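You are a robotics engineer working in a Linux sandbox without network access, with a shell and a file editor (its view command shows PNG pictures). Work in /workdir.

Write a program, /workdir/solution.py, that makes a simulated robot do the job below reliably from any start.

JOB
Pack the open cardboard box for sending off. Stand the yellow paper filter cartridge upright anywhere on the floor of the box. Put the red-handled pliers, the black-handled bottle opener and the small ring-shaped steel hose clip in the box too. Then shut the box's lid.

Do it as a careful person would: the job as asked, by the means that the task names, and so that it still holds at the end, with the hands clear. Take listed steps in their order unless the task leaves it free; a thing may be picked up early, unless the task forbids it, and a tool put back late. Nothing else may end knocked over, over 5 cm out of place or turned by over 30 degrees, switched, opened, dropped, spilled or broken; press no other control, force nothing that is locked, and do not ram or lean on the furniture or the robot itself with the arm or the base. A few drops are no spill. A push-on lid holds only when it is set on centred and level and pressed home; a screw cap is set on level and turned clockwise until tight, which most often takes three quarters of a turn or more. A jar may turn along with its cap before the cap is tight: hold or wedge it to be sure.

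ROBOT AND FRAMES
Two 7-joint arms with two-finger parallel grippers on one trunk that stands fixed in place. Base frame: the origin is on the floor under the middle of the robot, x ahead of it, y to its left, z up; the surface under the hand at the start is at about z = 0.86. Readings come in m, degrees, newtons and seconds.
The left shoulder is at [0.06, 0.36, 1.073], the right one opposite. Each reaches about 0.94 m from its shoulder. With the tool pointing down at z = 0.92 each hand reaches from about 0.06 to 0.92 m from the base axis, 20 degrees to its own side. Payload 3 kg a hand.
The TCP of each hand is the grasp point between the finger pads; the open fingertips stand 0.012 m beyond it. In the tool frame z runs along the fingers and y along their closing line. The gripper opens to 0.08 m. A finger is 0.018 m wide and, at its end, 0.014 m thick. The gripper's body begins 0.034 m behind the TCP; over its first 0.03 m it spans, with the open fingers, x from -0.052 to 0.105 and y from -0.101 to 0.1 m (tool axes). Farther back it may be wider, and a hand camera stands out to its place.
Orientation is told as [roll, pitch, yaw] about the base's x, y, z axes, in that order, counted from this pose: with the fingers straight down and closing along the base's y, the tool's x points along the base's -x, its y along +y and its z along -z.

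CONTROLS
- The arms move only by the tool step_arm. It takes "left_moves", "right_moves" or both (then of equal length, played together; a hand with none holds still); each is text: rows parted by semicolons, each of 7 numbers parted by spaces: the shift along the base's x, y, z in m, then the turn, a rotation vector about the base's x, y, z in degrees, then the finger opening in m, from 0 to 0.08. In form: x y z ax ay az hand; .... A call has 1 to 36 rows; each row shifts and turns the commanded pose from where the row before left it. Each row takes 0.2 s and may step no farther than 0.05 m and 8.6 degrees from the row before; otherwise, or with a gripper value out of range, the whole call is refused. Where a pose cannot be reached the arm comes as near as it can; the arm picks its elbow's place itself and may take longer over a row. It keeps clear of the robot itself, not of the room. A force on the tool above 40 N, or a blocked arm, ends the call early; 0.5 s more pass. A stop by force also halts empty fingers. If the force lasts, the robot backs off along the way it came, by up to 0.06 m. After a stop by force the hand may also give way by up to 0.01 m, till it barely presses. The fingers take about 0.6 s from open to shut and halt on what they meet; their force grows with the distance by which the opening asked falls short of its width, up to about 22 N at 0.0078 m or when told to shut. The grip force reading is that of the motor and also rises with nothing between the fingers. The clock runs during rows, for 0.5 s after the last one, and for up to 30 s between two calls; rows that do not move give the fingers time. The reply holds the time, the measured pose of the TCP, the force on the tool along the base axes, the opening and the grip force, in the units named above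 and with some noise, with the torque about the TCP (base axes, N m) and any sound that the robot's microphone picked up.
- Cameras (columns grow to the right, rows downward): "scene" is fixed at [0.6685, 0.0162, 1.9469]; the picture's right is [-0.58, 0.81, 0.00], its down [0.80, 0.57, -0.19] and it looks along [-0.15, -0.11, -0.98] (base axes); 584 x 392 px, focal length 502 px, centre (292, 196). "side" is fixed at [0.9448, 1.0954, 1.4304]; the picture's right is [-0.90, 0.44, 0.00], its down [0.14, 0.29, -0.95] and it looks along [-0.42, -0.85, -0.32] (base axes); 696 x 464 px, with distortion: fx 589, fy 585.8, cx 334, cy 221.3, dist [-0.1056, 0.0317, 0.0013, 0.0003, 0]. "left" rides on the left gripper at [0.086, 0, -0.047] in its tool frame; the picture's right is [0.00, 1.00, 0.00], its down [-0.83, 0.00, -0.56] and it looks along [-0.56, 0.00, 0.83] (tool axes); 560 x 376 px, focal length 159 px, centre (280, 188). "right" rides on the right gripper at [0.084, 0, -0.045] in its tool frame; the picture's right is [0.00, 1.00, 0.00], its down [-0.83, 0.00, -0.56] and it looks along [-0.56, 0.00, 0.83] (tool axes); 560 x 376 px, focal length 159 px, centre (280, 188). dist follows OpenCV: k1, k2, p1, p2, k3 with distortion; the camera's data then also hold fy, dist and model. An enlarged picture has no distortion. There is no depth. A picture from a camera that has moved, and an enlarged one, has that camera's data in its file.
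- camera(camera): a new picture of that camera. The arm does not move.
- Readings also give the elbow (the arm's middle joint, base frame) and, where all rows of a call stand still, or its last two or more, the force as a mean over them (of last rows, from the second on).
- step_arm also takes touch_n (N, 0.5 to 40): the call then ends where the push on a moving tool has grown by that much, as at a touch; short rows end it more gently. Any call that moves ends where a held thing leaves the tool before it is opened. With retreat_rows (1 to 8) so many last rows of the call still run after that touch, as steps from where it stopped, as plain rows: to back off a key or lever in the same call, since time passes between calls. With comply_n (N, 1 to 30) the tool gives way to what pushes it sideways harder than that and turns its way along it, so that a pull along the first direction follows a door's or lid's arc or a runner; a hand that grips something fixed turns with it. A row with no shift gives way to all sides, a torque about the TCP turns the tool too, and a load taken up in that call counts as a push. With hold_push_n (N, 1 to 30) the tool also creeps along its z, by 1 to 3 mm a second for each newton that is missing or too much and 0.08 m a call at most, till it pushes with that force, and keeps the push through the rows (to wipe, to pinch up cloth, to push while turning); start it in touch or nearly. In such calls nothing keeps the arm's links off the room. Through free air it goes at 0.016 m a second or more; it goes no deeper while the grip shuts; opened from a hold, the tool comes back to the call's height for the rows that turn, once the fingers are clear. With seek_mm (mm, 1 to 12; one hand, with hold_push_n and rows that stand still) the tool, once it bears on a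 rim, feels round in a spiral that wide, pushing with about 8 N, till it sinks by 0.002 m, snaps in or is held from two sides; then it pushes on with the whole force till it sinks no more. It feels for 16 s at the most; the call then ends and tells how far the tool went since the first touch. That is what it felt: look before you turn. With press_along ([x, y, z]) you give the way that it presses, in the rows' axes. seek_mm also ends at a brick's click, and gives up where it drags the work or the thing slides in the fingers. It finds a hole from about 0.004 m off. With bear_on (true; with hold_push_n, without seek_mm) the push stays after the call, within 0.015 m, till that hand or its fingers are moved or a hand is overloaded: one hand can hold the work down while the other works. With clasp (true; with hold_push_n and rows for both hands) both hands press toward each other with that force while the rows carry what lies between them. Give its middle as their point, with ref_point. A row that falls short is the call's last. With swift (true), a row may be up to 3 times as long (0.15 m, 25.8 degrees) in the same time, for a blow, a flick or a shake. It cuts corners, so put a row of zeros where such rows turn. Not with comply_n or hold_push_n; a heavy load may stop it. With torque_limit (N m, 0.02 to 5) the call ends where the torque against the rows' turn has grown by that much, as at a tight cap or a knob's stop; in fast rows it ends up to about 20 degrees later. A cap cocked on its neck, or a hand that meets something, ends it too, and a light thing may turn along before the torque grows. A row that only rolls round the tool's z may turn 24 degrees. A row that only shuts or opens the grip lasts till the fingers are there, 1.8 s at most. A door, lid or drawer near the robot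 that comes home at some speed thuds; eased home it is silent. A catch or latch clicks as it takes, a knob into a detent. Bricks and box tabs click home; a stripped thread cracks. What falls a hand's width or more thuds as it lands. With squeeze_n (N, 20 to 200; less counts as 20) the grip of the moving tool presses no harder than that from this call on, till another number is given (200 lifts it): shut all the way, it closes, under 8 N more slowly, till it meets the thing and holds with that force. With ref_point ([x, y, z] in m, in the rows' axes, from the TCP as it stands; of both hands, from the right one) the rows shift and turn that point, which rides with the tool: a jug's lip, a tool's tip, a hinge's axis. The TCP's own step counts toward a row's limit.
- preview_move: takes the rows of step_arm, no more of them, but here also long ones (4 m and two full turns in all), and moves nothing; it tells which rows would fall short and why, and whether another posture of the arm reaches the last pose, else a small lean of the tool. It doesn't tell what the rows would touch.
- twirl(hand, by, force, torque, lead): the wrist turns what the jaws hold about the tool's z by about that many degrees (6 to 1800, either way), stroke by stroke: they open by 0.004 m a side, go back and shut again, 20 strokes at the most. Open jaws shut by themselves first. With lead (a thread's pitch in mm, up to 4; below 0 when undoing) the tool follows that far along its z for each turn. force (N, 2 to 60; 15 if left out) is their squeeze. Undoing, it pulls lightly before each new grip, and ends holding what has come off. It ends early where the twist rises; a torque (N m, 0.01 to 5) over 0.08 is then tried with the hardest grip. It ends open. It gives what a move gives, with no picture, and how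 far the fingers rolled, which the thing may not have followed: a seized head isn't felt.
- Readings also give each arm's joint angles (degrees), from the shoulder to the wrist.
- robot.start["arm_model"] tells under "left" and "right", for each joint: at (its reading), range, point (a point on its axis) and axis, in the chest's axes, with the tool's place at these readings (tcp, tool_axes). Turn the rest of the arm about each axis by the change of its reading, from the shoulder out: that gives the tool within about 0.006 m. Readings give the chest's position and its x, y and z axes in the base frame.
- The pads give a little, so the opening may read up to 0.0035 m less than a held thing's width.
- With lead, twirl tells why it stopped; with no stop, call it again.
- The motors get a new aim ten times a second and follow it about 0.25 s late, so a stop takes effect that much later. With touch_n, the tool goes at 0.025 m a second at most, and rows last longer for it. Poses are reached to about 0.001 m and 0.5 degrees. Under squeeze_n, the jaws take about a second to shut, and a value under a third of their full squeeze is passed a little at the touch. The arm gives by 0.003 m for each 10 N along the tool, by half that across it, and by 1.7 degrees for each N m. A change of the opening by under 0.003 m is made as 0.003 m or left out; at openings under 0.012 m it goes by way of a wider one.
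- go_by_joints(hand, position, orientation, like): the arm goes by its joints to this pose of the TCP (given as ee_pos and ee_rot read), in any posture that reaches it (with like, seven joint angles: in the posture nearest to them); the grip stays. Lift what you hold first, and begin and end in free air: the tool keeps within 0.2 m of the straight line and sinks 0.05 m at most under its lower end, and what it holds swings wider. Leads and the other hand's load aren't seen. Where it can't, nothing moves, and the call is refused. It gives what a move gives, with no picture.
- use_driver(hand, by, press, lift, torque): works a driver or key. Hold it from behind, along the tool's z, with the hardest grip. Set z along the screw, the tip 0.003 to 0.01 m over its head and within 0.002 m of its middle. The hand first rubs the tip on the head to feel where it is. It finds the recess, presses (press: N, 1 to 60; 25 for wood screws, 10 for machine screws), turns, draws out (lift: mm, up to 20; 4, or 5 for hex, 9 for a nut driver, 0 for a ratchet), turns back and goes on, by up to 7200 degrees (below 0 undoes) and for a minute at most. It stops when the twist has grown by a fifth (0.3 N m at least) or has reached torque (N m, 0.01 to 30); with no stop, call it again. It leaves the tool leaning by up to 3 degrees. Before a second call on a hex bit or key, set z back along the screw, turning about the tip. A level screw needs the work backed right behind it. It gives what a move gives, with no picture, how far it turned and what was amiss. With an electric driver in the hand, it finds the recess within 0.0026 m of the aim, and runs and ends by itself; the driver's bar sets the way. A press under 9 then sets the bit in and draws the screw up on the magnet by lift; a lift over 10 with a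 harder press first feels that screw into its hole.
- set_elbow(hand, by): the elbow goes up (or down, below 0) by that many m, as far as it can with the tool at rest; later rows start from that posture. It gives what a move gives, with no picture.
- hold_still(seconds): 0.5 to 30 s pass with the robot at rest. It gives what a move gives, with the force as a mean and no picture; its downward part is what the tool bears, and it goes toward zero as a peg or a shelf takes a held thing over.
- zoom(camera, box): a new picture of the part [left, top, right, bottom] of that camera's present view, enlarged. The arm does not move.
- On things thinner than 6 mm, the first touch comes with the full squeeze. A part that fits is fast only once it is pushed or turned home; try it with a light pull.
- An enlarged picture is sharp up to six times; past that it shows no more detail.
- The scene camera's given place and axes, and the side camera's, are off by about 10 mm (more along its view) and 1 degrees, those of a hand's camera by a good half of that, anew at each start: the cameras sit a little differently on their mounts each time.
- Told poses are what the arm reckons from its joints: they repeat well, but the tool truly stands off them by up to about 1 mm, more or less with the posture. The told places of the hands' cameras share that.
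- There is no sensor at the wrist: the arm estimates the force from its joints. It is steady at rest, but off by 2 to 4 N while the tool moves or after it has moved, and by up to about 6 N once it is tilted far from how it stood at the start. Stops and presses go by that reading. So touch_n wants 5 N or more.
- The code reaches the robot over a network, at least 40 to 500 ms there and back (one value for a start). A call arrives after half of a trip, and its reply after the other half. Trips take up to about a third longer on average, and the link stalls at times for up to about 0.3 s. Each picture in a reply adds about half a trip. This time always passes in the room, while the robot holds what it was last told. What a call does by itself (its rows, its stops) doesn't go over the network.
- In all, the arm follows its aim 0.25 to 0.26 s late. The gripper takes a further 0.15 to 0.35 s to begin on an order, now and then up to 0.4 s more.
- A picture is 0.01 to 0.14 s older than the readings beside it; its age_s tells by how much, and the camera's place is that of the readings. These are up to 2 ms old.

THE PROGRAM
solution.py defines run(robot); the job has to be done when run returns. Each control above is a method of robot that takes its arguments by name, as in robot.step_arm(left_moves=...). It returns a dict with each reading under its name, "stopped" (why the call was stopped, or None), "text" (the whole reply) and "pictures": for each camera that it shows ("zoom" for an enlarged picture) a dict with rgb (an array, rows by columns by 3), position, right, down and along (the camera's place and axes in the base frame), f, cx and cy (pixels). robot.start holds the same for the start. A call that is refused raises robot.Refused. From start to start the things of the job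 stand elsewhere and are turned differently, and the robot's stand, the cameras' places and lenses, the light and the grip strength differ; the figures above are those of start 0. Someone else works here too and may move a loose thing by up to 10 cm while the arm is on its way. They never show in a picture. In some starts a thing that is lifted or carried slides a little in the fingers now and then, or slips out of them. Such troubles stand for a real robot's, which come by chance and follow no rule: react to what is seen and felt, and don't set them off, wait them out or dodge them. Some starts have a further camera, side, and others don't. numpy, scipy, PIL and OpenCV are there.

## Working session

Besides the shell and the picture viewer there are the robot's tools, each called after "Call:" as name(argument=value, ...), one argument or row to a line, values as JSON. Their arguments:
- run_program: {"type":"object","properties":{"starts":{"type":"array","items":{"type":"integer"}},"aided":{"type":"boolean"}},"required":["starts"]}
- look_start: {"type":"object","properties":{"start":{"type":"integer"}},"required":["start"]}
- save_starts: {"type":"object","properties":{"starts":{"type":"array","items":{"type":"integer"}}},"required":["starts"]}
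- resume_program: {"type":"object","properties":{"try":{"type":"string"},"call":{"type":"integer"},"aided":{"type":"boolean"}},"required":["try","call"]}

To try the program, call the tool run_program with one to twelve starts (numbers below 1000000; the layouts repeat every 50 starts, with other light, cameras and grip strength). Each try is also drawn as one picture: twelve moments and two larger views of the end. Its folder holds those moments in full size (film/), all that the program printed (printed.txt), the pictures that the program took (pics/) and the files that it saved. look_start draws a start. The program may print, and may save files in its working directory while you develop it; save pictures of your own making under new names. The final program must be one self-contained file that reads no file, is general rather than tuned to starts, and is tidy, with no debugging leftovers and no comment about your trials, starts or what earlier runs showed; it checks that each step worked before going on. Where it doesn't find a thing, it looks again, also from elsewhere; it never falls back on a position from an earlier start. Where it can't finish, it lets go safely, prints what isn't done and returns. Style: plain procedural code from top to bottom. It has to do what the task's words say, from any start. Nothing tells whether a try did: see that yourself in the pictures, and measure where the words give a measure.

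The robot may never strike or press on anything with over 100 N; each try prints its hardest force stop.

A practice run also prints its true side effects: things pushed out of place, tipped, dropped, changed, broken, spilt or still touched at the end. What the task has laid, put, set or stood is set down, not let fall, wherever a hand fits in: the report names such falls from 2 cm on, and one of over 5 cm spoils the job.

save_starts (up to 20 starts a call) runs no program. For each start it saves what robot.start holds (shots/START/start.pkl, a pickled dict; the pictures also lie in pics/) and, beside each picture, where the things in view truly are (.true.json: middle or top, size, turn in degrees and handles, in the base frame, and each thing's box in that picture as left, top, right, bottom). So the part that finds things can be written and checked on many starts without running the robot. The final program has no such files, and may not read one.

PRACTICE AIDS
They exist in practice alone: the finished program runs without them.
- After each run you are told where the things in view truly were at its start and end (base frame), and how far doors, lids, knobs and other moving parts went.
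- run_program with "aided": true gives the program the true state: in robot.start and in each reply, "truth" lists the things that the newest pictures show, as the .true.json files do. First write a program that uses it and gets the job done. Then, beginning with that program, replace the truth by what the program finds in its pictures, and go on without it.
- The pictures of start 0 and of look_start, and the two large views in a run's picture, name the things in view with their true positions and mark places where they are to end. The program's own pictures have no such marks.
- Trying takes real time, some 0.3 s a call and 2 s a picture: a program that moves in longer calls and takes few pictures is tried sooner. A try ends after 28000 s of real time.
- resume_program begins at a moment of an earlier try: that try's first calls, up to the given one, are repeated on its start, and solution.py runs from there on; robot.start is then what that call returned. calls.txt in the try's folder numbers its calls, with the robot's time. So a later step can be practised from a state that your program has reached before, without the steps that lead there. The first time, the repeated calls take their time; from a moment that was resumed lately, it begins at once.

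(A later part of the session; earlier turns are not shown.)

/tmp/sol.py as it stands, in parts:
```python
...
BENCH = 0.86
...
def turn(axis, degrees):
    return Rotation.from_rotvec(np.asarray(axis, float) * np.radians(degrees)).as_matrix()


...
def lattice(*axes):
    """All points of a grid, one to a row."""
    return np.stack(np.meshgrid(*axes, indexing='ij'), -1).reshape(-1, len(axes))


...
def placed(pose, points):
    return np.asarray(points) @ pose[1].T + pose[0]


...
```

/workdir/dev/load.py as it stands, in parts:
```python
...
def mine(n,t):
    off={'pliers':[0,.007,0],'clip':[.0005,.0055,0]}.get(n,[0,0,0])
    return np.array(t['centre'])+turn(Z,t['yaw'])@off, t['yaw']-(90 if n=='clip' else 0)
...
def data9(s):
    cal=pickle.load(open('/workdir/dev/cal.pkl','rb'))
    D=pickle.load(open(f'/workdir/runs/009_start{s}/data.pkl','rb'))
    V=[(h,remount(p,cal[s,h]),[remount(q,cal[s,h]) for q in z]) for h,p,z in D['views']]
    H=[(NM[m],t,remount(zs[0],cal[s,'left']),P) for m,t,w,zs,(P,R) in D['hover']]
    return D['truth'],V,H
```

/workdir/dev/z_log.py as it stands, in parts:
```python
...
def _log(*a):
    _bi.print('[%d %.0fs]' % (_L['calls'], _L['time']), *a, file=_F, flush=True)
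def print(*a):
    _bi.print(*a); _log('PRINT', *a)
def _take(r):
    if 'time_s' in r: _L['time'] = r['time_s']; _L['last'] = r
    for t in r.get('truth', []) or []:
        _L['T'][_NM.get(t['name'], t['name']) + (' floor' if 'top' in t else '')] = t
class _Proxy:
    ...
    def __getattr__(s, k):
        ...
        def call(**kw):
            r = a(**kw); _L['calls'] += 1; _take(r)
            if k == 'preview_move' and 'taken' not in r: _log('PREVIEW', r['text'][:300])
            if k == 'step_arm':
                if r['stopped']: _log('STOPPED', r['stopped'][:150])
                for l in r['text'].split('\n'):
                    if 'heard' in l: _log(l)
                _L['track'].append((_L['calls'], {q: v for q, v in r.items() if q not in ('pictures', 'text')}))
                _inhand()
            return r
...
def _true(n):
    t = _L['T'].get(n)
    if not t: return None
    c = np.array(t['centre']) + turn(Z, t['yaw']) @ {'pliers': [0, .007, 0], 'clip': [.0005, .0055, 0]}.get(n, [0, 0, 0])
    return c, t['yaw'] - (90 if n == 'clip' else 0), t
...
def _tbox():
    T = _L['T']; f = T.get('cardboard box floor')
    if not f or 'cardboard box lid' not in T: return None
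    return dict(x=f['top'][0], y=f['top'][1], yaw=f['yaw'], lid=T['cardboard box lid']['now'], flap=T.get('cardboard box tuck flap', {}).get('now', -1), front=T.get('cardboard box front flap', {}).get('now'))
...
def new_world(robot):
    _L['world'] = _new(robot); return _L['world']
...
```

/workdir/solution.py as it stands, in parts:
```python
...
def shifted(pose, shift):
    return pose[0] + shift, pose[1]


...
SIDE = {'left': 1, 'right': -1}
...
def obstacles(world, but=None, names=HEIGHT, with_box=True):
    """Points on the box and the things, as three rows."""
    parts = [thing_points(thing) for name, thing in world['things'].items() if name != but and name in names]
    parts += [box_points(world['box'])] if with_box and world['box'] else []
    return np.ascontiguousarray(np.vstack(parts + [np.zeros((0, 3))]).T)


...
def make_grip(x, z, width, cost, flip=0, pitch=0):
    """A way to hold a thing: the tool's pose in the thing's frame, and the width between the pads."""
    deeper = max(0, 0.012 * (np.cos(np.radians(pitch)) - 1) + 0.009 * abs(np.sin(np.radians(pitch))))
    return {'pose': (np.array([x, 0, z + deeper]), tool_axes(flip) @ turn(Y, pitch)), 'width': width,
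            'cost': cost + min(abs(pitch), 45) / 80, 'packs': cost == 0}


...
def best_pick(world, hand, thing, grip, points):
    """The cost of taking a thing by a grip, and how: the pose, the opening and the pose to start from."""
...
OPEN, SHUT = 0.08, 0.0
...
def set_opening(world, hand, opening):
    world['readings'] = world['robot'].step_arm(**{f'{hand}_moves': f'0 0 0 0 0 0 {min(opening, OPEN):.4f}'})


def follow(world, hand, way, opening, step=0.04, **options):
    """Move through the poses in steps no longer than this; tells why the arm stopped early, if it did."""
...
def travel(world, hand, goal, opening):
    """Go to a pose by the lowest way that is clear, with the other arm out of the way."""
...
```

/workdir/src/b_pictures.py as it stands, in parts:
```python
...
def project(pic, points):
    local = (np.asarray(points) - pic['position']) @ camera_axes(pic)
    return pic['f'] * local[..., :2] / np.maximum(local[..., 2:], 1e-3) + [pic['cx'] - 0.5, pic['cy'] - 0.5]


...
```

```bash
cd /workdir && cat dev/t_layout.py dev/t_plan.py dev/load.py dev/common.py dev/mont.py; ls runs; ls runs/010_start1 runs/010_start2; grep -v PREVIEW runs/010_start2/log.txt | cut -c1-220
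```

```text
import glob,time,sys
for f in sorted(glob.glob('/workdir/src/[a-d]_*.py')): exec(open(f).read())
np.set_printoptions(precision=3,suppress=True,linewidth=170)
box=dict(x=0,y=0,yaw=0,lid=130,flap=59)
W=dict(box=box,things={})
BP=box_points(box); BP=np.ascontiguousarray(BP[BP[:,2]<0.99].T)
GZ={'filter':.044,'pliers':.016,'opener':.017,'clip':.015}; WID={'filter':.044,'pliers':.024,'opener':.021,'clip':.043}
def one(name,x,y,yaw,roll,lift,gx,flip,things,wid=None):
    frame=(np.array([x,y,FLOOR+lift]),turn(Z,yaw))
    g=np.array([gx,0,GZ[name]]); pose=(placed(frame,g),frame[1]@turn(X,roll)@tool_axes(flip))
    P=np.hstack([BP]+things)
    hg=gap(finger_prisms(pose,(wid or WID[name])+.006)+moved(pose,HAND),P)
    flat=(np.array([x,y,FLOOR]),frame[1])
    tg=gap(thing_prisms(name,flat),BP); og=gap(thing_prisms(name,flat),np.hstack(things)) if things else .03
    return hg,tg,og,np.ascontiguousarray(thing_points(dict(name=name,at=flat[0],yaw=yaw,lying=False)).T)
def total(v,show=False,bulge=False):
    T=[];c=0
    specs=[('filter',v[0],v[1],v[2]*1000,0,0,0,0),('pliers',v[3],v[4],v[5]*1000,v[6]*1000,v[7],.005 if bulge else .05,0),('opener',v[8],v[9],v[10]*1000,v[11]*1000,v[12],np.clip(v[13],-.045,0),0),('clip',v[14],v[15],v[16]*1000,0,max(v[17],0),0,0)]
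    for s in specs:
        hg,tg,og,p=one(*s,T,.047 if bulge and s[0]=='pliers' else None); T.append(p)
        c+=crowding(hg,.008)*1.5+crowding(tg,.01)+crowding(og,.008)*.7+(s[4]/15)**2+max(0,s[5]-.013)**2/.005**2+s[5]*5
        c+=(max(0,abs(s[1])-.1)+max(0,abs(s[2])-.05))*1000
        if show: print(s[0],np.round(s[1:],4),'hand %.1f wall %.1f others %.1f'%(hg*1e3,tg*1e3,og*1e3))
    c+=max(0,-v[1])*100
    return c
inits={'A':[.07,.035,.09,  .02,-.002,-.025,.004,.016, -.04,-.025,-.02,.004,.014,-.01, .02,.04,.09,.015],
 'B':[.07,.035,.09,  .02,.002,-.028,.003,.016, -.055,-.01,-.04,.003,.014,-.01, .025,.04,.09,.015],
 'C':[.07,.035,.09,  .015,.0,-.028,.003,.016, -.055,-.01,.14,-.003,.014,-.02, .025,.04,.09,.015],
 'D':[.07,.035,.09,  -.01,-.035,0.0,.004,.016, -.04,.02,.03,.004,.014,-.045, .02,.04,.09,.015],
 'E':[.07,.035,.09,  -.015,.0,.205,-.004,.016, .04,-.025,.0,.004,.014,-.02, .02,.04,.09,.015],
 'F':[.07,.035,.09,  -.015,.0,.205,-.004,.016, .04,-.025,.19,-.004,.014,-.02, .02,.04,.09,.015],
 'G':[-.07,.035,.09,  -.015,.0,.205,-.004,.016, .04,-.025,.2,-.004,.014,-.02, -.02,.04,.09,.015]}
for k in sys.argv[1:]:
    t0=time.time(); v=np.array(inits[k]); rs=np.random.RandomState(0); c=total(v); sig=.004
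    groups=[range(0,3),range(3,8),range(8,14),range(14,18)]
    for it in range(5000):
        w=v.copy(); g=list(groups[it%4]); sc=rs.choice([.0007,.002,.006]); w[g]+=rs.randn(len(g))*sc*(rs.rand(len(g))<.6)
        if it%200==3: w[14:17]=rs.uniform([-.08,-.04,0],[.08,.04,.36])
        if it%40 in(0,3): w[2 if it%4==0 else 16]+=rs.randn()*.03
        d=total(w)
        if d<c+.02*rs.exponential()*max(0,1-it/3500): v,c=w,d
    print(k,round(c,2),round(time.time()-t0)); total(v,True)
import glob,time,sys
for f in sorted(glob.glob('/workdir/src/[a-e]_*.py')): exec(open(f).read())
exec(open('/workdir/dev/common.py').read())
np.set_printoptions(precision=3,suppress=True,linewidth=170)
NM={'new filter element':'filter','pliers':'pliers','bottle opener':'opener','hose clip':'clip'}
def mine(n,t):
    off={'pliers':[0,.007,0],'clip':[.0005,.0055,0]}.get(n,[0,0,0])
    c=np.array(t['centre'])+turn(Z,t['yaw'])@off; c[2]=BENCH
    return dict(name=n,at=c,yaw=t['yaw']-(90 if n=='clip' else 0),lying=n!='filter')
def make(s):
    T=truth(s); f=T['cardboard box floor']
    return dict(box=dict(x=f['top'][0],y=f['top'][1],yaw=f['yaw'],lid=130.1,flap=59),things={n:mine(n,T[N]) for N,n in NM.items()},unreached=[],
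      shoulder={'left':np.array([.06,.36,1.073]),'right':np.array([.06,-.36,1.073])})
def room(W):
    sh=(len(np.arange(*SHARED_AREA[:2],ROOM_CELL)),len(np.arange(*SHARED_AREA[2:],ROOM_CELL))); b=np.ones(sh,np.uint8)
    P=obstacles(W).T; c=np.clip(np.round((P[:,:2]-SHARED_AREA[::2])/ROOM_CELL).astype(int),0,np.array(sh)-1); b[tuple(c.T)]=0
    b[:40]=0; b[235:]=0; b[:,[0,-1]]=0
    cv2.fillConvexPoly(b,np.round((from_box(W['box'],[[-.12,-.07,0],[.12,-.07,0],[.12,.07,0],[-.12,.07,0]])[:,:2]-SHARED_AREA[::2])/ROOM_CELL).astype(int)[:,::-1],0)
    W['room']=cv2.distanceTransform(b,cv2.DIST_L2,5)*ROOM_CELL
if __name__=='__main__':
  for s in map(int,sys.argv[1:]):
    try: W=make(s)
    except KeyError as e: print(s,'missing',e); continue
    t0=time.time(); W['side']=choose_side(W); o=['%+d'%W['side']]
    try:
      for n in HEIGHT:
        for k in range(3):
            p=plan_move(W,W['things'][n],1.5*3**k); pitch=np.linalg.norm(yaw_and_lean(p['pose'][1])[1])
            tag='%s%s%s'%(p['hand'][0],'%.0f'%pitch if pitch>1 else '','' if p['grip']['cost']<.35 else '*')
            if p['direct']:
                c,pose,spot=best_packing(W,p['hand'],n,p['grip']); fr=compose(pose,inverse(p['grip']['pose']))
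                W['things'][n]=dict(W['things'][n],at=np.r_[fr[0][:2],FLOOR],yaw=bearing(fr[1][:,0])); o.append('%s %s %.1f+%.1f|'%(n[0].upper(),tag,p['cost']-c,c)); break
            room(W); c,pose=best_set_down(W,p); fr=compose(pose,inverse(p['grip']['pose']))
            W['things'][n]=dict(W['things'][n],at=fr[0],yaw=bearing(fr[1][:,0])); o.append('via %s %.1f'%(tag,c))
    except Exception as e: o.append('FAIL %r'%e)
    print(s,' '.join(o),'%.0fs'%(time.time()-t0),flush=True)
import pickle,time,sys,glob,json
for f in sorted(glob.glob('/workdir/src/[a-c]_*.py')): exec(open(f).read())
np.set_printoptions(precision=1,suppress=True,linewidth=170)
NM={'new filter element':'filter','pliers':'pliers','bottle opener':'opener','hose clip':'clip'}
def mine(n,t):
    off={'pliers':[0,.007,0],'clip':[.0005,.0055,0]}.get(n,[0,0,0])
    return np.array(t['centre'])+turn(Z,t['yaw'])@off, t['yaw']-(90 if n=='clip' else 0)
def rep(n,t,f):
    if not f or 'at' not in f: return 'none'
    c,y=mine(n,t); return '%.2f %s %.0f%s'%(f['score'],(f['at']-c)[:2]*1000,wrap(f['yaw']-y)*(n!='filter'),' L' if n=='filter' and f['lying'] else '')
def data9(s):
    cal=pickle.load(open('/workdir/dev/cal.pkl','rb'))
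    D=pickle.load(open(f'/workdir/runs/009_start{s}/data.pkl','rb'))
    V=[(h,remount(p,cal[s,h]),[remount(q,cal[s,h]) for q in z]) for h,p,z in D['views']]
    H=[(NM[m],t,remount(zs[0],cal[s,'left']),P) for m,t,w,zs,(P,R) in D['hover']]
    return D['truth'],V,H
import json, pickle, glob, os, numpy as np, cv2
def truth(s):
    T={}
    for f in glob.glob(f'/workdir/shots/{s}/pics/*.true.json'):
        for t in json.load(open(f))['things']:
            k=t['name']+(' floor' if 'top' in t else '')
            T.setdefault(k,t)
    return T
def start(s): return pickle.load(open(f'/workdir/shots/{s}/start.pkl','rb'))
#!/usr/bin/env python3
# usage: mont.py out cols width files...
import sys, cv2, numpy as np, os
out, cols, w = sys.argv[1], int(sys.argv[2]), int(sys.argv[3])
ims=[]
for f in sys.argv[4:]:
    im=cv2.imread(f)
    if im is None: continue
    h=int(w*0.672)
    s=min(w/im.shape[1],h/im.shape[0]); im=cv2.resize(im,(int(im.shape[1]*s),int(im.shape[0]*s)),interpolation=cv2.INTER_AREA)
    c=np.zeros((h,w,3),np.uint8); c[:im.shape[0],:im.shape[1]]=im
    p=f.split('/'); lab=os.path.basename(f)[:-4]
    r=[x for x in p if '_start' in x]
    cv2.putText(c,(r[0]+' ' if r else '')+lab,(3,14),0,0.45,(0,255,255),1); ims.append(c)
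while len(ims)%cols: ims.append(ims[0]*0)
cv2.imwrite(out,np.vstack([np.hstack(ims[i:i+cols]) for i in range(0,len(ims),cols)]))
003_start2
003_start6
004_start2
005_start2
006_start2
007_start2
008_start2
009_start3
009_start58
009_start6
009_start9
010_start1
010_start2
runs/010_start1:
calls.txt
film
film.png
log.txt
pics
printed.txt
rec.pkl
solution.py

runs/010_start2:
calls.txt
film
film.png
log.txt
pics
printed.txt
rec.pkl
solution.py
[23 20s] mounting_error [  0.7  -0.2   1.9 -14.9  -2.2  -4.5] n 129
[46 52s] mounting_error [ 3.8  0.6 -1.3 -4.6  3.2  6.8] n 159
[46 52s] refine_box box 0.973 lid 130.1 flap 57 err [-0.1  0.2] 0.4 true lid 130.1 flap 59.0 front 0.0 at 0.576 -0.176 94.0
[46 52s] find_box box 0.973 lid 130.1 flap 57 err [-0.1  0.2] 0.4 true lid 130.1 flap 59.0 front 0.0 at 0.576 -0.176 94.0
[46 52s] on_bench none
[46 52s] on_bench none
[46 52s] on_bench filter 0.94 err [-2.  -0.8] -0 tilt 0
[46 52s] on_bench pliers 0.96 err [-0.2 -0.4] -0 tilt 1
[46 52s] on_bench opener 0.73 err [-4.1  0.7] -2 tilt 0
[46 52s] on_bench opener 0.71 err [-1.6  1.2] 2 tilt 0
[46 52s] on_bench opener 0.69 err [-2.9  0.2] -1 tilt 0
[46 52s] on_bench opener 0.32 err [ 111.5 -291. ] 169 tilt 0
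[46 52s] on_bench opener 0.71 err [-1.2  1.6] 2 tilt 0
[46 52s] on_bench opener 0.32 err [ 110.4 -157.7] -123 tilt 0
[46 52s] on_bench clip 0.41 err [-38.  147.7] 176 tilt 0
[46 52s] on_bench clip 0.83 err [-0.8 -0. ] -4 tilt 0
[52 84s] refine_box box 0.986 lid 130.6 flap 60 err [ 0.7 -0.1] 0.4 true lid 130.1 flap 59.0 front 0.0 at 0.576 -0.176 94.0
[52 84s] plan_move filter right direct True cost 0.4 lean 25 open 0.078
[52 84s] plan_move pliers right direct True cost 1.2 lean 0 open 0.058
[52 84s] plan_move filter right direct True cost 0.4 lean 25 open 0.078
[52 84s] plan_move pliers right direct True cost 1.0 lean 0 open 0.058
[52 84s] plan_move filter right direct True cost 0.4 lean 25 open 0.078
[55 96s] on_bench none
[60 108s] on_bench filter 0.82 err [-0.1 -0.1] -0 tilt 0
[69 128s]   held filter off [ 1  0 -1] yaw -0 tilt 0 op 0.0432 z 0.970
[71 133s]   held filter off [ 0  0 -1] yaw -0 tilt 0 op 0.0432 z 1.008
[74 139s] STOPPED stopped in row 11 (right hand): the force on the tool changed by as much as was asked; the commanded pose now lies on the row's line, as far along as 
[74 139s]   held filter off [ 1  0 -1] yaw -0 tilt 0 op 0.0432 z 0.909
[75 140s]   held filter off [ 1  0 -1] yaw -0 tilt 0 op 0.0491 z 0.909
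[77 143s] lower_and_release f[-60  34  25]/-125/t0 lid 130.2 flap 59.0 front -0.0
[80 146s] relocate_box box 0.967 lid 130.6 flap 60 err [0.6 0.3] 0.5 true lid 130.2 flap 59.0 front -0.0 at 0.576 -0.176 94.0
[80 146s] in_box filter 0.99 err [-1.2 -0.5] 0 tilt 0
[80 146s] plan_move pliers right direct True cost 1.7 lean 0 open 0.058
[83 152s] on_bench pliers 0.90 err [3.7 2.7] -0 tilt 1
[90 164s]   held pliers off [  5  -1 -14] yaw -0 tilt 22 op 0.0234 z 0.946
[92 170s]   held pliers off [  5   0 -18] yaw 0 tilt 25 op 0.0235 z 0.994
[95 176s]   held pliers off [ 1 -1 -4] yaw -0 tilt 10 op 0.0235 z 0.894
[96 177s]   held pliers off [  4   0 -16] yaw -0 tilt 1 op 0.0295 z 0.894
[98 180s] lower_and_release f[-59  35  25]/-126/t0 p[-27  -6   8]/-153/t1 lid 130.2 flap 59.0 front 0.0
[101 185s] relocate_box box 0.914 lid 130.6 flap 60 err [0.8 0.7] -0.3 true lid 130.2 flap 59.0 front 0.0 at 0.573 -0.171 95.0
[101 185s] in_box pliers 0.92 err [-0.4  0.6] -0 tilt 1
[101 185s] plan_move opener left direct False cost 2.6 lean 0 open 0.055
[120 208s] on_bench opener 0.74 err [-2.7  0.9] 1 tilt 19
[120 208s] plan_move opener right direct True cost 1.1 lean 0 open 0.055
[125 222s] on_bench opener 0.63 err [-5.2 -3.4] -3 tilt 18
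[132 233s]   held opener off [2 0 1] yaw 0 tilt 13 op 0.0199 z 0.947
[134 236s]   held opener off [2 0 1] yaw 1 tilt 13 op 0.0199 z 0.995
[137 242s]   held opener off [3 0 0] yaw 0 tilt 13 op 0.0199 z 0.893
[138 244s]   held opener off [  3  -1 -14] yaw 0 tilt 18 op 0.0259 z 0.894
[140 247s] lower_and_release f[-59  35  25]/-126/t0 p[-27  -6   8]/-153/t1 o[ 43 -18  12]/29/t18 lid 130.3 flap 59.0 front 0.0
[143 251s] relocate_box box 0.897 lid 130.6 flap 60 err [0.9 0.7] -0.2 true lid 130.3 flap 59.0 front 0.0 at 0.573 -0.171 95.0
[143 251s] in_box opener 0.79 err [-0.8 -0.6] 2 tilt 18
[143 251s] plan_move clip right direct True cost 2.6 lean 28 open 0.079
[146 260s] on_bench clip 0.84 err [ 0.4 -0.8] -4 tilt 0
[153 271s]   held clip off [-2  4  0] yaw -0 tilt 0 op 0.0481 z 0.940
[155 278s]   held clip off [-2  4  0] yaw -0 tilt 1 op 0.0481 z 0.995
[158 283s]   held clip off [-1  5  0] yaw -0 tilt 0 op 0.0481 z 0.896
[159 285s]   held clip off [-2  5 -2] yaw -0 tilt 3 op 0.0541 z 0.896
[161 288s] lower_and_release f[-59  35  25]/-126/t0 p[-27  -6   8]/-153/t1 o[ 43 -18  12]/29/t18 c[10 16 20]/147/t3 lid 130.3 flap 59.0 front 0.0
[164 290s] relocate_box box 0.896 lid 130.6 flap 60 err [0.8 0.5] -0.3 true lid 130.3 flap 59.0 front 0.0 at 0.573 -0.171 95.0
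[164 290s] in_box clip 0.64 err [-0.6  1. ] 0 tilt 3
[170 300s] refine_box box 0.900 lid 130.4 flap 60 err [1.  0.6] -0.2 true lid 130.3 flap 59.0 front 0.0 at 0.573 -0.171 95.0
[178 316s] push_along None [0.0004 0.106  1.0662] f[-59  35  25]/-126/t0 p[-27  -6   8]/-153/t1 o[ 43 -18  12]/29/t18 c[10 15 20]/147/t3 lid 100.4 flap 59.0 front 0.0
[184 324s] refine_box box 0.878 lid 100.8 flap 67 err [ 1.6 -0.2] -0.2 true lid 100.4 flap 59.0 front 0.0 at 0.573 -0.171 95.0
[184 324s] PRINT Not done: the box does not look as expected.
[186 329s] END f[-59  35  25]/-126/t0 p[-27  -6   8]/-153/t1 o[ 43 -18  12]/29/t18 c[10 15 20]/147/t3 lid 100.4 flap 59.0 front 0.0 real 598
```

```bash
cd /workdir && sed -i 's/def total(v,show=False,bulge=False)/def total(v,show=False,bulge=True)/' dev/t_layout.py && (python3 dev/t_layout.py A C D > /tmp/l1.txt & python3 dev/t_layout.py E F G > /tmp/l2.txt; wait; cat /tmp/l1.txt /tmp/l2.txt)
python3 - <<'E'
import pickle,numpy as np
D=pickle.load(open('/workdir/runs/010_start2/rec.pkl','rb'))
for c,r in D['track']:
    if 84<=c<=99: print(c,r['right_ee_pos'],r['right_ee_rot'],r['right_contact_force'],r['right_wrist_torque'],r['right_opening'],r['right_grasp_force'])
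T=D['rec'][-1]['truth']
for k,v in T.items(): print(k,v)
E
```

```text
A 81.76 63
filter [ 0.062  0.037 87.816  0.     0.     0.     0.   ] hand 4.3 wall 9.5 others 30.0
pliers [  0.015   0.005 -14.802   9.068   0.025   0.005   0.   ] hand 1.6 wall 11.7 others 6.5
opener [ -0.041  -0.026 -17.787   1.534   0.015  -0.011   0.   ] hand 4.1 wall 4.9 others 3.0
clip [ 0.029  0.005 66.715  0.     0.016  0.     0.   ] hand 2.9 wall 30.0 others -6.0
C 147.45 64
filter [ 0.061  0.035 91.977  0.     0.     0.     0.   ] hand 5.1 wall 11.5 others 30.0
pliers [  0.005  -0.012 -30.181   2.582   0.016   0.005   0.   ] hand 1.8 wall 4.9 others 23.8
opener [ -0.035  -0.014 151.895  -1.154   0.015  -0.019   0.   ] hand 4.8 wall 14.7 others -7.0
clip [ -0.054  -0.011 129.924   0.      0.015   0.      0.   ] hand 4.0 wall 30.0 others -6.0
D 298.08 60
filter [ 0.049  0.032 91.365  0.     0.     0.     0.   ] hand 8.1 wall 14.1 others 30.0
pliers [ 0.003 -0.01  -0.377  6.756  0.005  0.005  0.   ] hand -0.4 wall 21.8 others 8.8
opener [-0.037  0.003 40.029 -1.039  0.015 -0.045  0.   ] hand 4.4 wall 10.5 others -7.0
clip [ 0.024 -0.013 81.435  0.     0.016  0.     0.   ] hand 2.9 wall 30.0 others -6.0
E 146.93 63
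filter [ 0.049  0.031 93.474  0.     0.     0.     0.   ] hand 9.0 wall 15.9 others 30.0
pliers [ -0.009  -0.013 206.412  -2.609   0.015   0.005   0.   ] hand 1.6 wall 8.7 others -6.0
opener [ 0.032 -0.022  1.922  1.302  0.015 -0.019  0.   ] hand 4.7 wall 14.3 others -7.0
clip [-0.054  0.024 94.457  0.     0.015  0.     0.   ] hand 4.2 wall 19.6 others 8.6
F 147.08 64
filter [ 0.019  0.03  94.122  0.     0.     0.     0.   ] hand 9.9 wall 16.9 others 30.0
pliers [  0.002  -0.012 208.153  -2.558   0.015   0.005   0.   ] hand 2.0 wall 6.8 others -6.0
opener [  0.035  -0.027 190.737  -1.615   0.015  -0.024   0.   ] hand 4.0 wall 10.0 others -7.0
clip [-0.058  0.017 92.149  0.     0.015  0.     0.   ] hand 4.2 wall 26.7 others 16.3
G 79.21 62
filter [-0.056  0.033 88.884  0.     0.     0.     0.   ] hand 8.0 wall 14.0 others 30.0
pliers [ -0.007   0.002 196.413  -7.282   0.021   0.005   0.   ] hand 1.0 wall 17.3 others 8.2
opener [  0.046  -0.028 199.977  -1.438   0.015  -0.014   0.   ] hand 3.9 wall 1.4 others 1.8
clip [ -0.017  -0.011 104.715   0.      0.016   0.      0.   ] hand 2.9 wall 30.0 others -6.0
85 [0.4675, 0.2622, 0.9462] [0.2, 0.1, 41.9] [-0.4, -1.9, 0.6] [0.36, 0.05, 0.03] 0.058 0.1
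87 [0.4664, 0.262, 0.8762] [0.2, 0.1, 41.4] [1.3, 0.4, 1.2] [-0.09, 0.08, -0.08] 0.058 0.0
88 [0.4663, 0.2621, 0.8759] [0.2, 0.1, 41.4] [1.4, 0.8, 1.2] [-0.09, 0.1, -0.06] 0.0248 22.6
90 [0.4672, 0.2621, 0.9459] [-0.4, 0.0, 41.4] [1.3, -1.0, -2.8] [0.11, 0.19, 0.08] 0.0234 23.1
92 [0.6057, -0.2373, 0.9936] [0.1, 0.1, 121.6] [0.6, -0.8, -2.1] [0.08, -0.01, -0.03] 0.0235 23.3
95 [0.6057, -0.2367, 0.8941] [0.1, -0.6, 122.1] [-0.3, -2.0, -0.8] [0.31, 0.0, -0.07] 0.0235 22.8
96 [0.6057, -0.2366, 0.8942] [0.1, 0.0, 122.1] [-0.5, -1.2, -0.9] [0.29, -0.03, 0.0] 0.0295 0.1
98 [0.6057, -0.2373, 0.9937] [0.1, 0.0, 122.0] [0.6, -2.2, -0.9] [0.26, -0.09, -0.11] 0.0295 0.1
filter {'name': 'new filter element', 'centre': [0.543, -0.233, 0.887], 'size': [0.044, 0.044, 0.05], 'yaw': -31.0, 'tilt': 0, 'foot_top_z': [0.862, 0.912]}
cardboard box floor {'name': 'cardboard box', 'top': [0.573, -0.171, 0.862], 'size': [0.23, 0.132], 'yaw': 95.0}
pliers {'name': 'pliers', 'centre': [0.575, -0.201, 0.87], 'size': [0.173, 0.04, 0.016], 'yaw': -58.0, 'tilt': 1, 'foot_top_z': [0.861, 0.879], 'handles': [[0.56, -0.163, 0.869]]}
opener {'name': 'bottle opener', 'centre': [0.587, -0.127, 0.874], 'size': [0.14, 0.041, 0.023], 'yaw': 124.0, 'tilt': 18, 'foot_top_z': [0.856, 0.891], 'handles': [[0.605, -0.153, 0.873]]}
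clip {'name': 'hose clip', 'centre': [0.554, -0.167, 0.882], 'size': [0.042, 0.049, 0.012], 'yaw': -28.0, 'tilt': 3, 'foot_top_z': [0.874, 0.889]}
cardboard box lid {'name': 'cardboard box lid', 'centre': [0.489, -0.178, 0.992], 'handles': [[0.477, -0.179, 1.06]], 'moves': 'turns', 'axis': [0.08, -1.0, 0.0], 'pivot': [0.502, -0.177, 0.924], 'now': 100.4, 'shut_open': [0.0, 170.0]}
cardboard box tuck flap {'name': 'cardboard box tuck flap', 'centre': [0.491, -0.179, 1.073], 'handles': [[0.503, -0.176, 1.084]], 'moves': 'turns', 'axis': [-0.08, 1.0, 0.0], 'pivot': [0.477, -0.179, 1.06], 'now': 59.0, 'shut_open': [0.0, 100.0]}
cardboard box {'name': 'cardboard box', 'centre': [0.573, -0.171, 0.891], 'size': [0.236, 0.143, 0.062], 'yaw': 95.0, 'tilt': 0, 'foot_top_z': [0.86, 0.922]}
cardboard box front flap {'name': 'cardboard box front flap', 'centre': [0.646, -0.164, 0.89], 'handles': [[0.646, -0.164, 0.915]], 'moves': 'turns', 'axis': [-0.08, 1.0, 0.0], 'pivot': [0.646, -0.164, 0.862], 'now': 0.0, 'shut_open': [0.0, 88.0]}
breaker bar head {'name': 'breaker bar head', 'centre': [0.776, 0.111, 0.866], 'handles': [[0.776, 0.117, 0.866]], 'moves': 'turns', 'axis': [1.0, -0.01, 0.0], 'pivot': [0.776, 0.106, 0.866], 'now': -0.0, 'shut_open': [0.0, 90.0]}
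long extension bar {'name': 'long extension bar', 'centre': [0.785, 0.054, 0.866], 'size': [0.012, 0.012, 0.152], 'yaw': -174.0, 'tilt': 91, 'foot_top_z': [0.859, 0.874]}
breaker bar {'name': 'breaker bar', 'centre': [0.775, 0.046, 0.867], 'size': [0.012, 0.012, 0.129], 'yaw': 89.0, 'tilt': 91, 'foot_top_z': [0.86, 0.874]}
medium extension bar {'name': 'medium extension bar', 'centre': [0.795, 0.075, 0.866], 'size': [0.012, 0.012, 0.076], 'yaw': 163.0, 'tilt': 92, 'foot_top_z': [0.859, 0.874]}
ratchet {'name': 'ratchet', 'centre': [0.804, 0.069, 0.871], 'size': [0.115, 0.023, 0.012], 'yaw': -89.0, 'tilt': 108, 'foot_top_z': [0.854, 0.887]}
13 mm socket {'name': '13 mm socket', 'centre': [0.82, 0.12, 0.873], 'size': [0.018, 0.018, 0.022], 'yaw': -82.0, 'tilt': 0, 'foot_top_z': [0.862, 0.884]}
12 mm socket {'name': '12 mm socket', 'centre': [0.821, 0.102, 0.873], 'size': [0.016, 0.016, 0.022], 'yaw': -65.0, 'tilt': 0, 'foot_top_z': [0.862, 0.884]}
11 mm socket {'name': '11 mm socket', 'centre': [0.821, 0.086, 0.873], 'size': [0.015, 0.015, 0.022], 'yaw': -55.0, 'tilt': 0, 'foot_top_z': [0.862, 0.884]}
ratchet drive square {'name': 'ratchet drive square', 'centre': [0.796, 0.023, 0.87], 'moves': 'turns', 'axis': [-0.95, -0.03, -0.32], 'pivot': [0.805, 0.024, 0.873], 'now': -0.0, 'shut_open': [0.0, 360.0]}
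socket tin {'name': 'socket tin', 'centre': [0.798, 0.05, 0.869], 'size': [0.168, 0.071, 0.017], 'yaw': -90.0, 'tilt': 0, 'foot_top_z': [0.86, 0.877]}
short extension bar {'name': 'short extension bar', 'centre': [0.793, -0.007, 0.867], 'size': [0.012, 0.012, 0.051], 'yaw': 4.0, 'tilt': 92, 'foot_top_z': [0.858, 0.876]}
stubby extension bar {'name': 'stubby extension bar', 'centre': [0.804, -0.012, 0.867], 'size': [0.012, 0.012, 0.04], 'yaw': 102.0, 'tilt': 96, 'foot_top_z': [0.859, 0.875]}
4.5 mm socket {'name': '4.5 mm socket', 'centre': [0.821, -0.016, 0.873], 'size': [0.012, 0.012, 0.022], 'yaw': -50.0, 'tilt': 0, 'foot_top_z': [0.862, 0.884]}
bit ratchet {'name': 'bit ratchet', 'centre': [0.839, -0.185, 0.867], 'size': [0.115, 0.023, 0.012], 'yaw': -6.0, 'tilt': 1, 'foot_top_z': [0.86, 0.874]}
5 mm socket {'name': '5 mm socket', 'centre': [0.81, 0.004, 0.873], 'size': [0.012, 0.012, 0.022], 'yaw': -110.0, 'tilt': 0, 'foot_top_z': [0.862, 0.884]}
4 mm socket {'name': '4 mm socket', 'centre': [0.821, -0.004, 0.873], 'size': [0.012, 0.012, 0.022], 'yaw': -85.0, 'tilt': 0, 'foot_top_z': [0.862, 0.884]}
bit ratchet drive socket {'name': 'bit ratchet drive socket', 'centre': [0.885, -0.19, 0.878], 'moves': 'turns', 'axis': [-0.02, -0.01, 1.0], 'pivot': [0.885, -0.19, 0.868], 'now': 0.0, 'shut_open': [0.0, 360.0]}
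parts tray {'name': 'parts tray', 'centre': [0.75, 0.335, 0.87], 'size': [0.126, 0.086, 0.021], 'yaw': -94.0, 'tilt': 0, 'foot_top_z': [0.86, 0.881]}
ratchet reversing dial {'name': 'ratchet reversing dial', 'centre': [0.811, 0.024, 0.875], 'handles': [[0.811, 0.024, 0.875]], 'moves': 'turns', 'axis': [-0.95, -0.03, -0.32], 'pivot': [0.805, 0.024, 0.873], 'now': 25.0, 'shut_open': [-25.0, 25.0]}
```

```bash
cd /workdir && grep -v PREVIEW runs/010_start1/log.txt | grep -i pliers | cut -c1-200 | head -30; cat > dev/v7.py <<'E'
exec(open('/workdir/dev/load.py').read())
out=[]
for s in (3,6,9,58):
    T,V,H=data9(s)
    for n,t,pic,P in H:
        if n!='pliers': continue
        c,yaw=mine(n,t)
        xs=np.arange(-.1,.1,.0002); ys=np.arange(.04,-.04,-.0002)
        pts=lattice(ys,xs,[BENCH+.008])[:,[1,0,2]]
        w=placed((np.r_[c[:2],0],turn(Z,yaw)),pts)
        px=project(pic,w).reshape(len(ys),len(xs),2).astype(np.float32)
        im=cv2.remap(pic['rgb'],px,None,cv2.INTER_LINEAR)[...,::-1].copy()
        for x in np.arange(-.08,.1,.01): cv2.line(im,(int((x+.1)/.0002),0),(int((x+.1)/.0002),12 if abs(x)>1e-6 else 40),(0,255,255),1)
        out.append(im)
cv2.imwrite('/workdir/dev/m.png',np.vstack(out[:3]))
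E
python3 dev/v7.py
```

```text
[46 39s] on_bench pliers 0.96 err [ 0.2 -1.7] -0 tilt 1
[52 68s] plan_move pliers left direct False cost 2.6 lean 0 open 0.058
[52 68s] plan_move pliers left direct False cost 2.6 lean 0 open 0.058
[73 103s] plan_move pliers left direct False cost 2.9 lean 0 open 0.058
[92 119s] on_bench pliers 0.92 err [ 1.6 -3.8] -0 tilt 1
[99 128s]   held pliers off [ 11  -1 -22] yaw 0 tilt 37 op 0.0241 z 0.946
[101 134s]   held pliers off [ 10  -1 -22] yaw 0 tilt 37 op 0.0241 z 0.946
[103 135s]   held pliers off [ 10  -1 -22] yaw 0 tilt 37 op 0.0241 z 0.945
[105 136s]   held pliers off [ 10  -1 -23] yaw 0 tilt 37 op 0.0241 z 0.946
[105 136s] PRINT the pliers met something on its way down
[107 138s]   held pliers off [  9  -1 -22] yaw 1 tilt 37 op 0.0241 z 0.946
[109 139s]   held pliers off [ 10  -1 -22] yaw 0 tilt 36 op 0.0241 z 0.944
[111 140s]   held pliers off [  9  -1 -21] yaw -0 tilt 36 op 0.0241 z 0.946
[111 140s] PRINT the pliers met something on its way down
[113 141s]   held pliers off [  9  -1 -22] yaw -0 tilt 36 op 0.0241 z 0.946
[115 142s]   held pliers off [  9  -1 -21] yaw 0 tilt 35 op 0.0238 z 0.942
[117 143s]   held pliers off [  9  -1 -22] yaw 1 tilt 35 op 0.0238 z 0.946
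[117 143s] PRINT the pliers met something on its way down
[119 144s]   held pliers off [  9  -1 -21] yaw 0 tilt 36 op 0.0238 z 0.946
[121 146s]   held pliers off [  8  -1 -21] yaw -0 tilt 34 op 0.0238 z 0.941
[123 147s]   held pliers off [  9  -1 -21] yaw 0 tilt 35 op 0.0238 z 0.947
[123 147s] PRINT the pliers met something on its way down
[125 148s]   held pliers off [  9  -2 -21] yaw -0 tilt 35 op 0.0238 z 0.946
[127 149s]   held pliers off [  9  -1 -20] yaw -0 tilt 34 op 0.0238 z 0.939
[129 150s]   held pliers off [  8  -1 -20] yaw 0 tilt 34 op 0.0238 z 0.946
[129 150s] PRINT the pliers met something on its way down
[131 151s]   held pliers off [  9  -2 -21] yaw 0 tilt 34 op 0.0238 z 0.945
[133 153s]   held pliers off [  8  -1 -20] yaw 0 tilt 33 op 0.0238 z 0.938
[135 154s]   held pliers off [  8  -1 -20] yaw 0 tilt 34 op 0.0238 z 0.946
[135 154s] PRINT the pliers met something on its way down
```

View /workdir/dev/m.png

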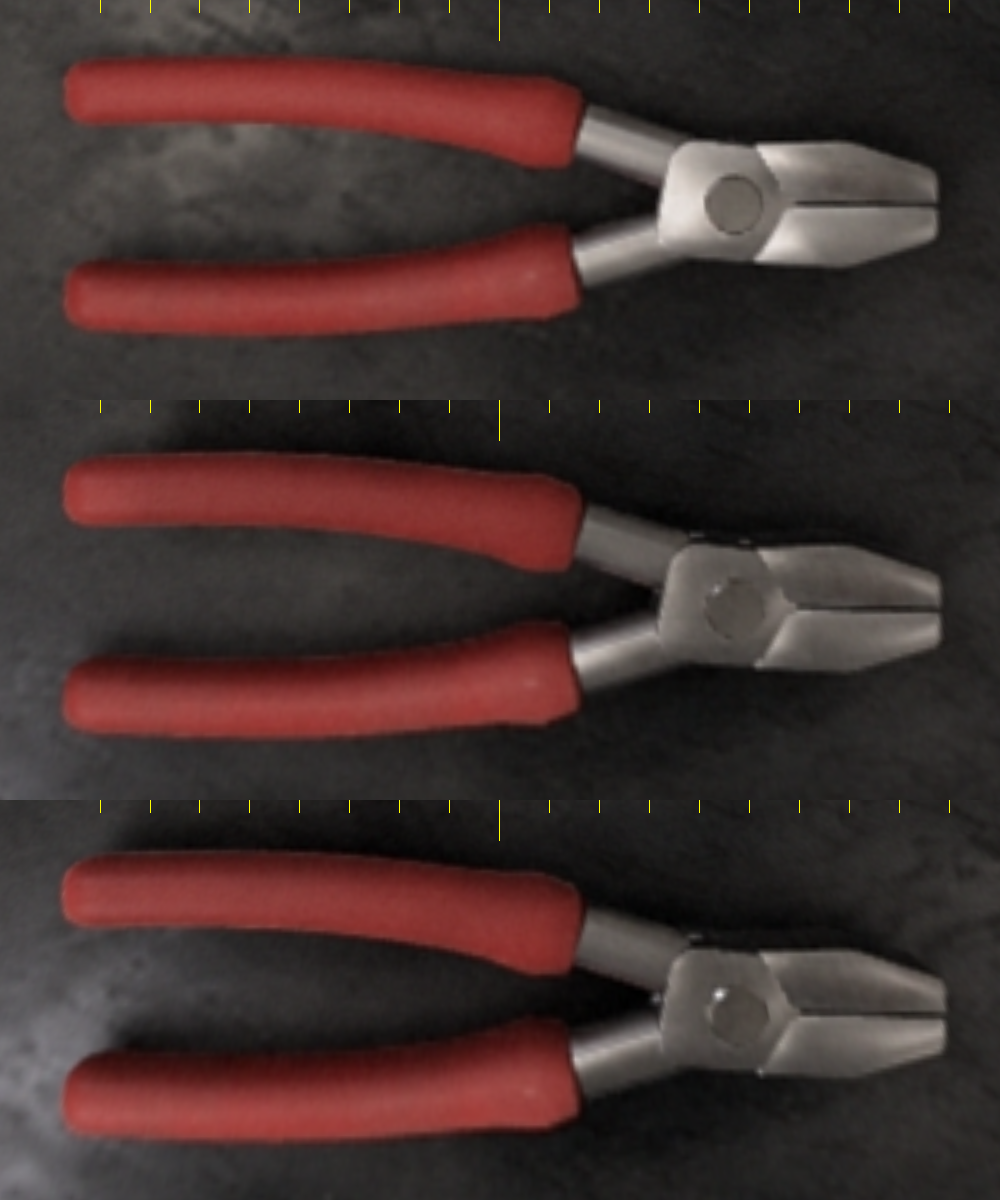

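```bash
cd /workdir && sed -i "s/if k == 'preview_move' and 'taken' not in r:/if k == 'preview_move' and 'every row is in reach' not in r['text']:/" dev/z_log.py && cat > dev/e7.py <<'E'

def run(robot):
    np.set_printoptions(suppress=True, linewidth=200); _take(robot.start)
    robot = _Proxy(robot); w = new_world(robot); w['parked'] = dict.fromkeys(SIDE, True)
    hand = 'left'
    t = _tbox(); w['box'] = t
    for gx, z in ((.042, .016), (.036, .016), (.03, .016), (.026, .016), (.03, .014), (.005, .016)):
        c, yaw, t = _true('pliers'); thing = dict(name='pliers', at=np.r_[c[:2], BENCH], yaw=yaw, lying=True)
        w['things'] = {'pliers': thing}
        best = min([(best_pick(w, hand, thing, g, obstacles(w, 'pliers')), g) for g in [make_grip(gx, z, .04, 0, f) for f in (0, 180)]], key=lambda p: p[0][0])
        pick, g = best[0][1], best[1]
        travel(w, hand, pick['hover'], .07)
        follow(w, hand, [pick['pose']], .07, .02)
        set_opening(w, hand, SHUT)
        w['held'] = dict(pick, name='pliers', hand=hand, grip=g); _log('GRIP', gx, z)
        follow(w, hand, [shifted(pick['pose'], .16 * Z)], SHUT, .02)
        up = shifted(pick['pose'], .16 * Z)
        follow(w, hand, [shifted(up, .1 * Y), shifted(up, .08 * Z), up], SHUT, .04)
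        follow(w, hand, [shifted(pick['pose'], .001 * Z)], SHUT, .015)
        w['held'] = None
        set_opening(w, hand, .07)
        follow(w, hand, [pick['hover']], .07, .03)
E
cat src/[a-z]_*.py dev/z_log.py dev/e7.py > solution.py
```

```text
(no output)
```

Call:
run_program(
  starts=[1,2,52],
  aided=true,
)

```text
start 1: the program ran to its end; ended at 94 s after 84 calls; force stops 0; side effects: none; picture: runs/011_start1/film.png
truly, at the start (base frame, m): new filter element middle [0.481, -0.079, 0.885], turned 60.0 degrees; cardboard box top [0.545, -0.38, 0.862], turned -125.0 degrees; pliers middle [0.577, 0.318, 0.868], turned 127.0 degrees; bottle opener middle [0.642, 0.027, 0.872], turned -63.0 degrees; hose clip middle [0.6, -0.094, 0.866], turned -42.0 degrees; cardboard box lid middle [0.64, -0.446, 0.977], turned to 130.1 degrees (shut 0.0, open 170.0); cardboard box tuck flap middle [0.673, -0.467, 1.048], turned to 59.0 degrees (shut 0.0, open 100.0); cardboard box front flap middle [0.485, -0.338, 0.89], turned to 0.0 degrees (shut 0.0, open 88.0); cardboard box middle [0.545, -0.38, 0.891], turned -125.0 degrees
truly, at the end (base frame, m): new filter element middle [0.481, -0.079, 0.885], turned 60.0 degrees; cardboard box top [0.545, -0.38, 0.862], turned -125.0 degrees; pliers middle [0.588, 0.311, 0.868], turned 127.0 degrees; bottle opener middle [0.642, 0.027, 0.872], turned -63.0 degrees; hose clip middle [0.6, -0.094, 0.866], turned -42.0 degrees; cardboard box lid middle [0.64, -0.446, 0.977], turned to 130.1 degrees (shut 0.0, open 170.0); parts tray middle [0.75, 0.335, 0.87], turned -94.0 degrees; 13 mm socket middle [0.82, 0.121, 0.873], turned -82.0 degrees; stop bracket middle [0.84, 0.477,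 0.885], turned -90.0 degrees; 12 mm socket middle [0.821, 0.103, 0.873], turned -65.0 degrees; medium extension bar middle [0.795, 0.075, 0.866], turned 163.0 degrees; long extension bar middle [0.785, 0.054, 0.866], turned -174.0 degrees; 11 mm socket middle [0.821, 0.086, 0.873], turned -55.0 degrees; ratchet middle [0.804, 0.07, 0.871], turned -89.0 degrees; breaker bar middle [0.775, 0.046, 0.867], turned 89.0 degrees; 10 mm socket middle [0.823, 0.071, 0.873], turned -102.0 degrees
truly, parts that move: cardboard box lid turns from 0 (shut) to 170 (open) degrees: 130.1 at the start, 130.1 to 130.1 on the way, 130.1 at the end; cardboard box tuck flap turns from 0 (shut) to 100 (open) degrees: 59 at the start, 59 to 59 on the way, 59 at the end; cardboard box front flap turns from 0 (shut) to 88 (open) degrees: 0 at the start, 0 to 0 on the way, 0 at the end

start 2: the program ran to its end; ended at 116 s after 84 calls; force stops 1, the hardest at 40 N; side effects: none; picture: runs/011_start2/film.png
truly, at the start (base frame, m): new filter element middle [0.479, 0.069, 0.885], turned 36.0 degrees; cardboard box top [0.576, -0.176, 0.862], turned 94.0 degrees; pliers middle [0.496, 0.298, 0.868], turned -138.0 degrees; bottle opener middle [0.66, 0.134, 0.872], turned 137.0 degrees; hose clip middle [0.668, 0.023, 0.866], turned 94.0 degrees; cardboard box lid middle [0.46, -0.185, 0.977], turned to 130.1 degrees (shut 0.0, open 170.0); cardboard box tuck flap middle [0.422, -0.19, 1.048], turned to 59.0 degrees (shut 0.0, open 100.0); cardboard box middle [0.576, -0.176, 0.891], turned 94.0 degrees; cardboard box front flap middle [0.649, -0.17, 0.89], turned to 0.0 degrees (shut 0.0, open 88.0)
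truly, at the end (base frame, m): new filter element middle [0.479, 0.069, 0.885], turned 36.0 degrees; cardboard box top [0.576, -0.176, 0.862], turned 94.0 degrees; pliers middle [0.492, 0.307, 0.868], turned -137.0 degrees; bottle opener middle [0.66, 0.134, 0.872], turned 137.0 degrees; hose clip middle [0.668, 0.023, 0.866], turned 94.0 degrees; cardboard box lid middle [0.46, -0.185, 0.977], turned to 130.1 degrees (shut 0.0, open 170.0); cardboard box tuck flap middle [0.422, -0.19, 1.048], turned to 59.0 degrees (shut 0.0, open 100.0); parts tray middle [0.75, 0.335, 0.87], turned -94.0 degrees; breaker bar head middle [0.776, 0.111, 0.866], turned to -0.0 degrees (shut 0.0, open 90.0); 13 mm socket middle [0.82, 0.12, 0.873], turned -82.0 degrees; long extension bar middle [0.785, 0.054, 0.866], turned -174.0 degrees; medium extension bar middle [0.795, 0.075, 0.866], turned 163.0 degrees; 12 mm socket middle [0.821, 0.102, 0.873], turned -65.0 degrees; breaker bar middle [0.775, 0.046, 0.867], turned 89.0 degrees; cardboard box middle [0.576, -0.176, 0.891], turned 94.0 degrees; ratchet middle [0.804, 0.069, 0.871], turned -89.0 degrees
truly, parts that move: cardboard box lid turns from 0 (shut) to 170 (open) degrees: 130.1 at the start, 130.1 to 130.1 on the way, 130.1 at the end; cardboard box tuck flap turns from 0 (shut) to 100 (open) degrees: 59 at the start, 59 to 59 on the way, 59 at the end; cardboard box front flap turns from 0 (shut) to 88 (open) degrees: 0 at the start, 0 to 0 on the way, 0 at the end; breaker bar head turns from 0 (shut) to 90 (open) degrees: -0 at the start, -0 to -0 on the way, -0 at the end

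start 52: the program ran to its end; ended at 92 s after 84 calls; force stops 0; side effects: none; picture: runs/011_start52/film.png
truly, at the start (base frame, m): new filter element middle [0.479, 0.069, 0.885], turned 36.0 degrees; cardboard box top [0.576, -0.176, 0.862], turned 94.0 degrees; pliers middle [0.496, 0.298, 0.868], turned -138.0 degrees; bottle opener middle [0.66, 0.134, 0.872], turned 137.0 degrees; hose clip middle [0.668, 0.023, 0.866], turned 94.0 degrees; cardboard box lid middle [0.46, -0.185, 0.977], turned to 130.1 degrees (shut 0.0, open 170.0); cardboard box tuck flap middle [0.422, -0.19, 1.048], turned to 59.0 degrees (shut 0.0, open 100.0); cardboard box middle [0.576, -0.176, 0.891], turned 94.0 degrees; cardboard box front flap middle [0.649, -0.17, 0.89], turned to 0.0 degrees (shut 0.0, open 88.0); breaker bar head middle [0.776, 0.111, 0.866], turned to -0.0 degrees (shut 0.0, open 90.0); parts tray middle [0.75, 0.335, 0.87], turned -94.0 degrees; long extension bar middle [0.785, 0.054, 0.866], turned -174.0 degrees; breaker bar middle [0.775, 0.046, 0.867], turned 89.0 degrees; medium extension bar middle [0.795, 0.075, 0.866], turned 163.0 degrees
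truly, at the end (base frame, m): new filter element middle [0.479, 0.069, 0.885], turned 36.0 degrees; cardboard box top [0.576, -0.176, 0.862], turned 94.0 degrees; pliers middle [0.504, 0.309, 0.868], turned -137.0 degrees; bottle opener middle [0.66, 0.134, 0.872], turned 137.0 degrees; hose clip middle [0.668, 0.023, 0.866], turned 94.0 degrees; cardboard box lid middle [0.46, -0.185, 0.977], turned to 130.1 degrees (shut 0.0, open 170.0); parts tray middle [0.75, 0.335, 0.87], turned -94.0 degrees; cardboard box tuck flap middle [0.422, -0.19, 1.048], turned to 59.0 degrees (shut 0.0, open 100.0); breaker bar head middle [0.776, 0.111, 0.866], turned to -0.0 degrees (shut 0.0, open 90.0); 13 mm socket middle [0.82, 0.12, 0.873], turned -82.0 degrees; long extension bar middle [0.785, 0.054, 0.866], turned -174.0 degrees; medium extension bar middle [0.795, 0.075, 0.866], turned 163.0 degrees; 12 mm socket middle [0.821, 0.102, 0.873], turned -65.0 degrees; breaker bar middle [0.775, 0.046, 0.867], turned 89.0 degrees; 11 mm socket middle [0.821, 0.086, 0.873], turned -55.0 degrees; stop bracket middle [0.84, 0.477, 0.885], turned -90.0 degrees
truly, parts that move: cardboard box lid turns from 0 (shut) to 170 (open) degrees: 130.1 at the start, 130.1 to 130.1 on the way, 130.1 at the end; cardboard box tuck flap turns from 0 (shut) to 100 (open) degrees: 59 at the start, 59 to 59 on the way, 59 at the end; cardboard box front flap turns from 0 (shut) to 88 (open) degrees: 0 at the start, 0 to 0 on the way, 0 at the end; breaker bar head turns from 0 (shut) to 90 (open) degrees: -0 at the start, -0 to -0 on the way, -0 at the end
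```

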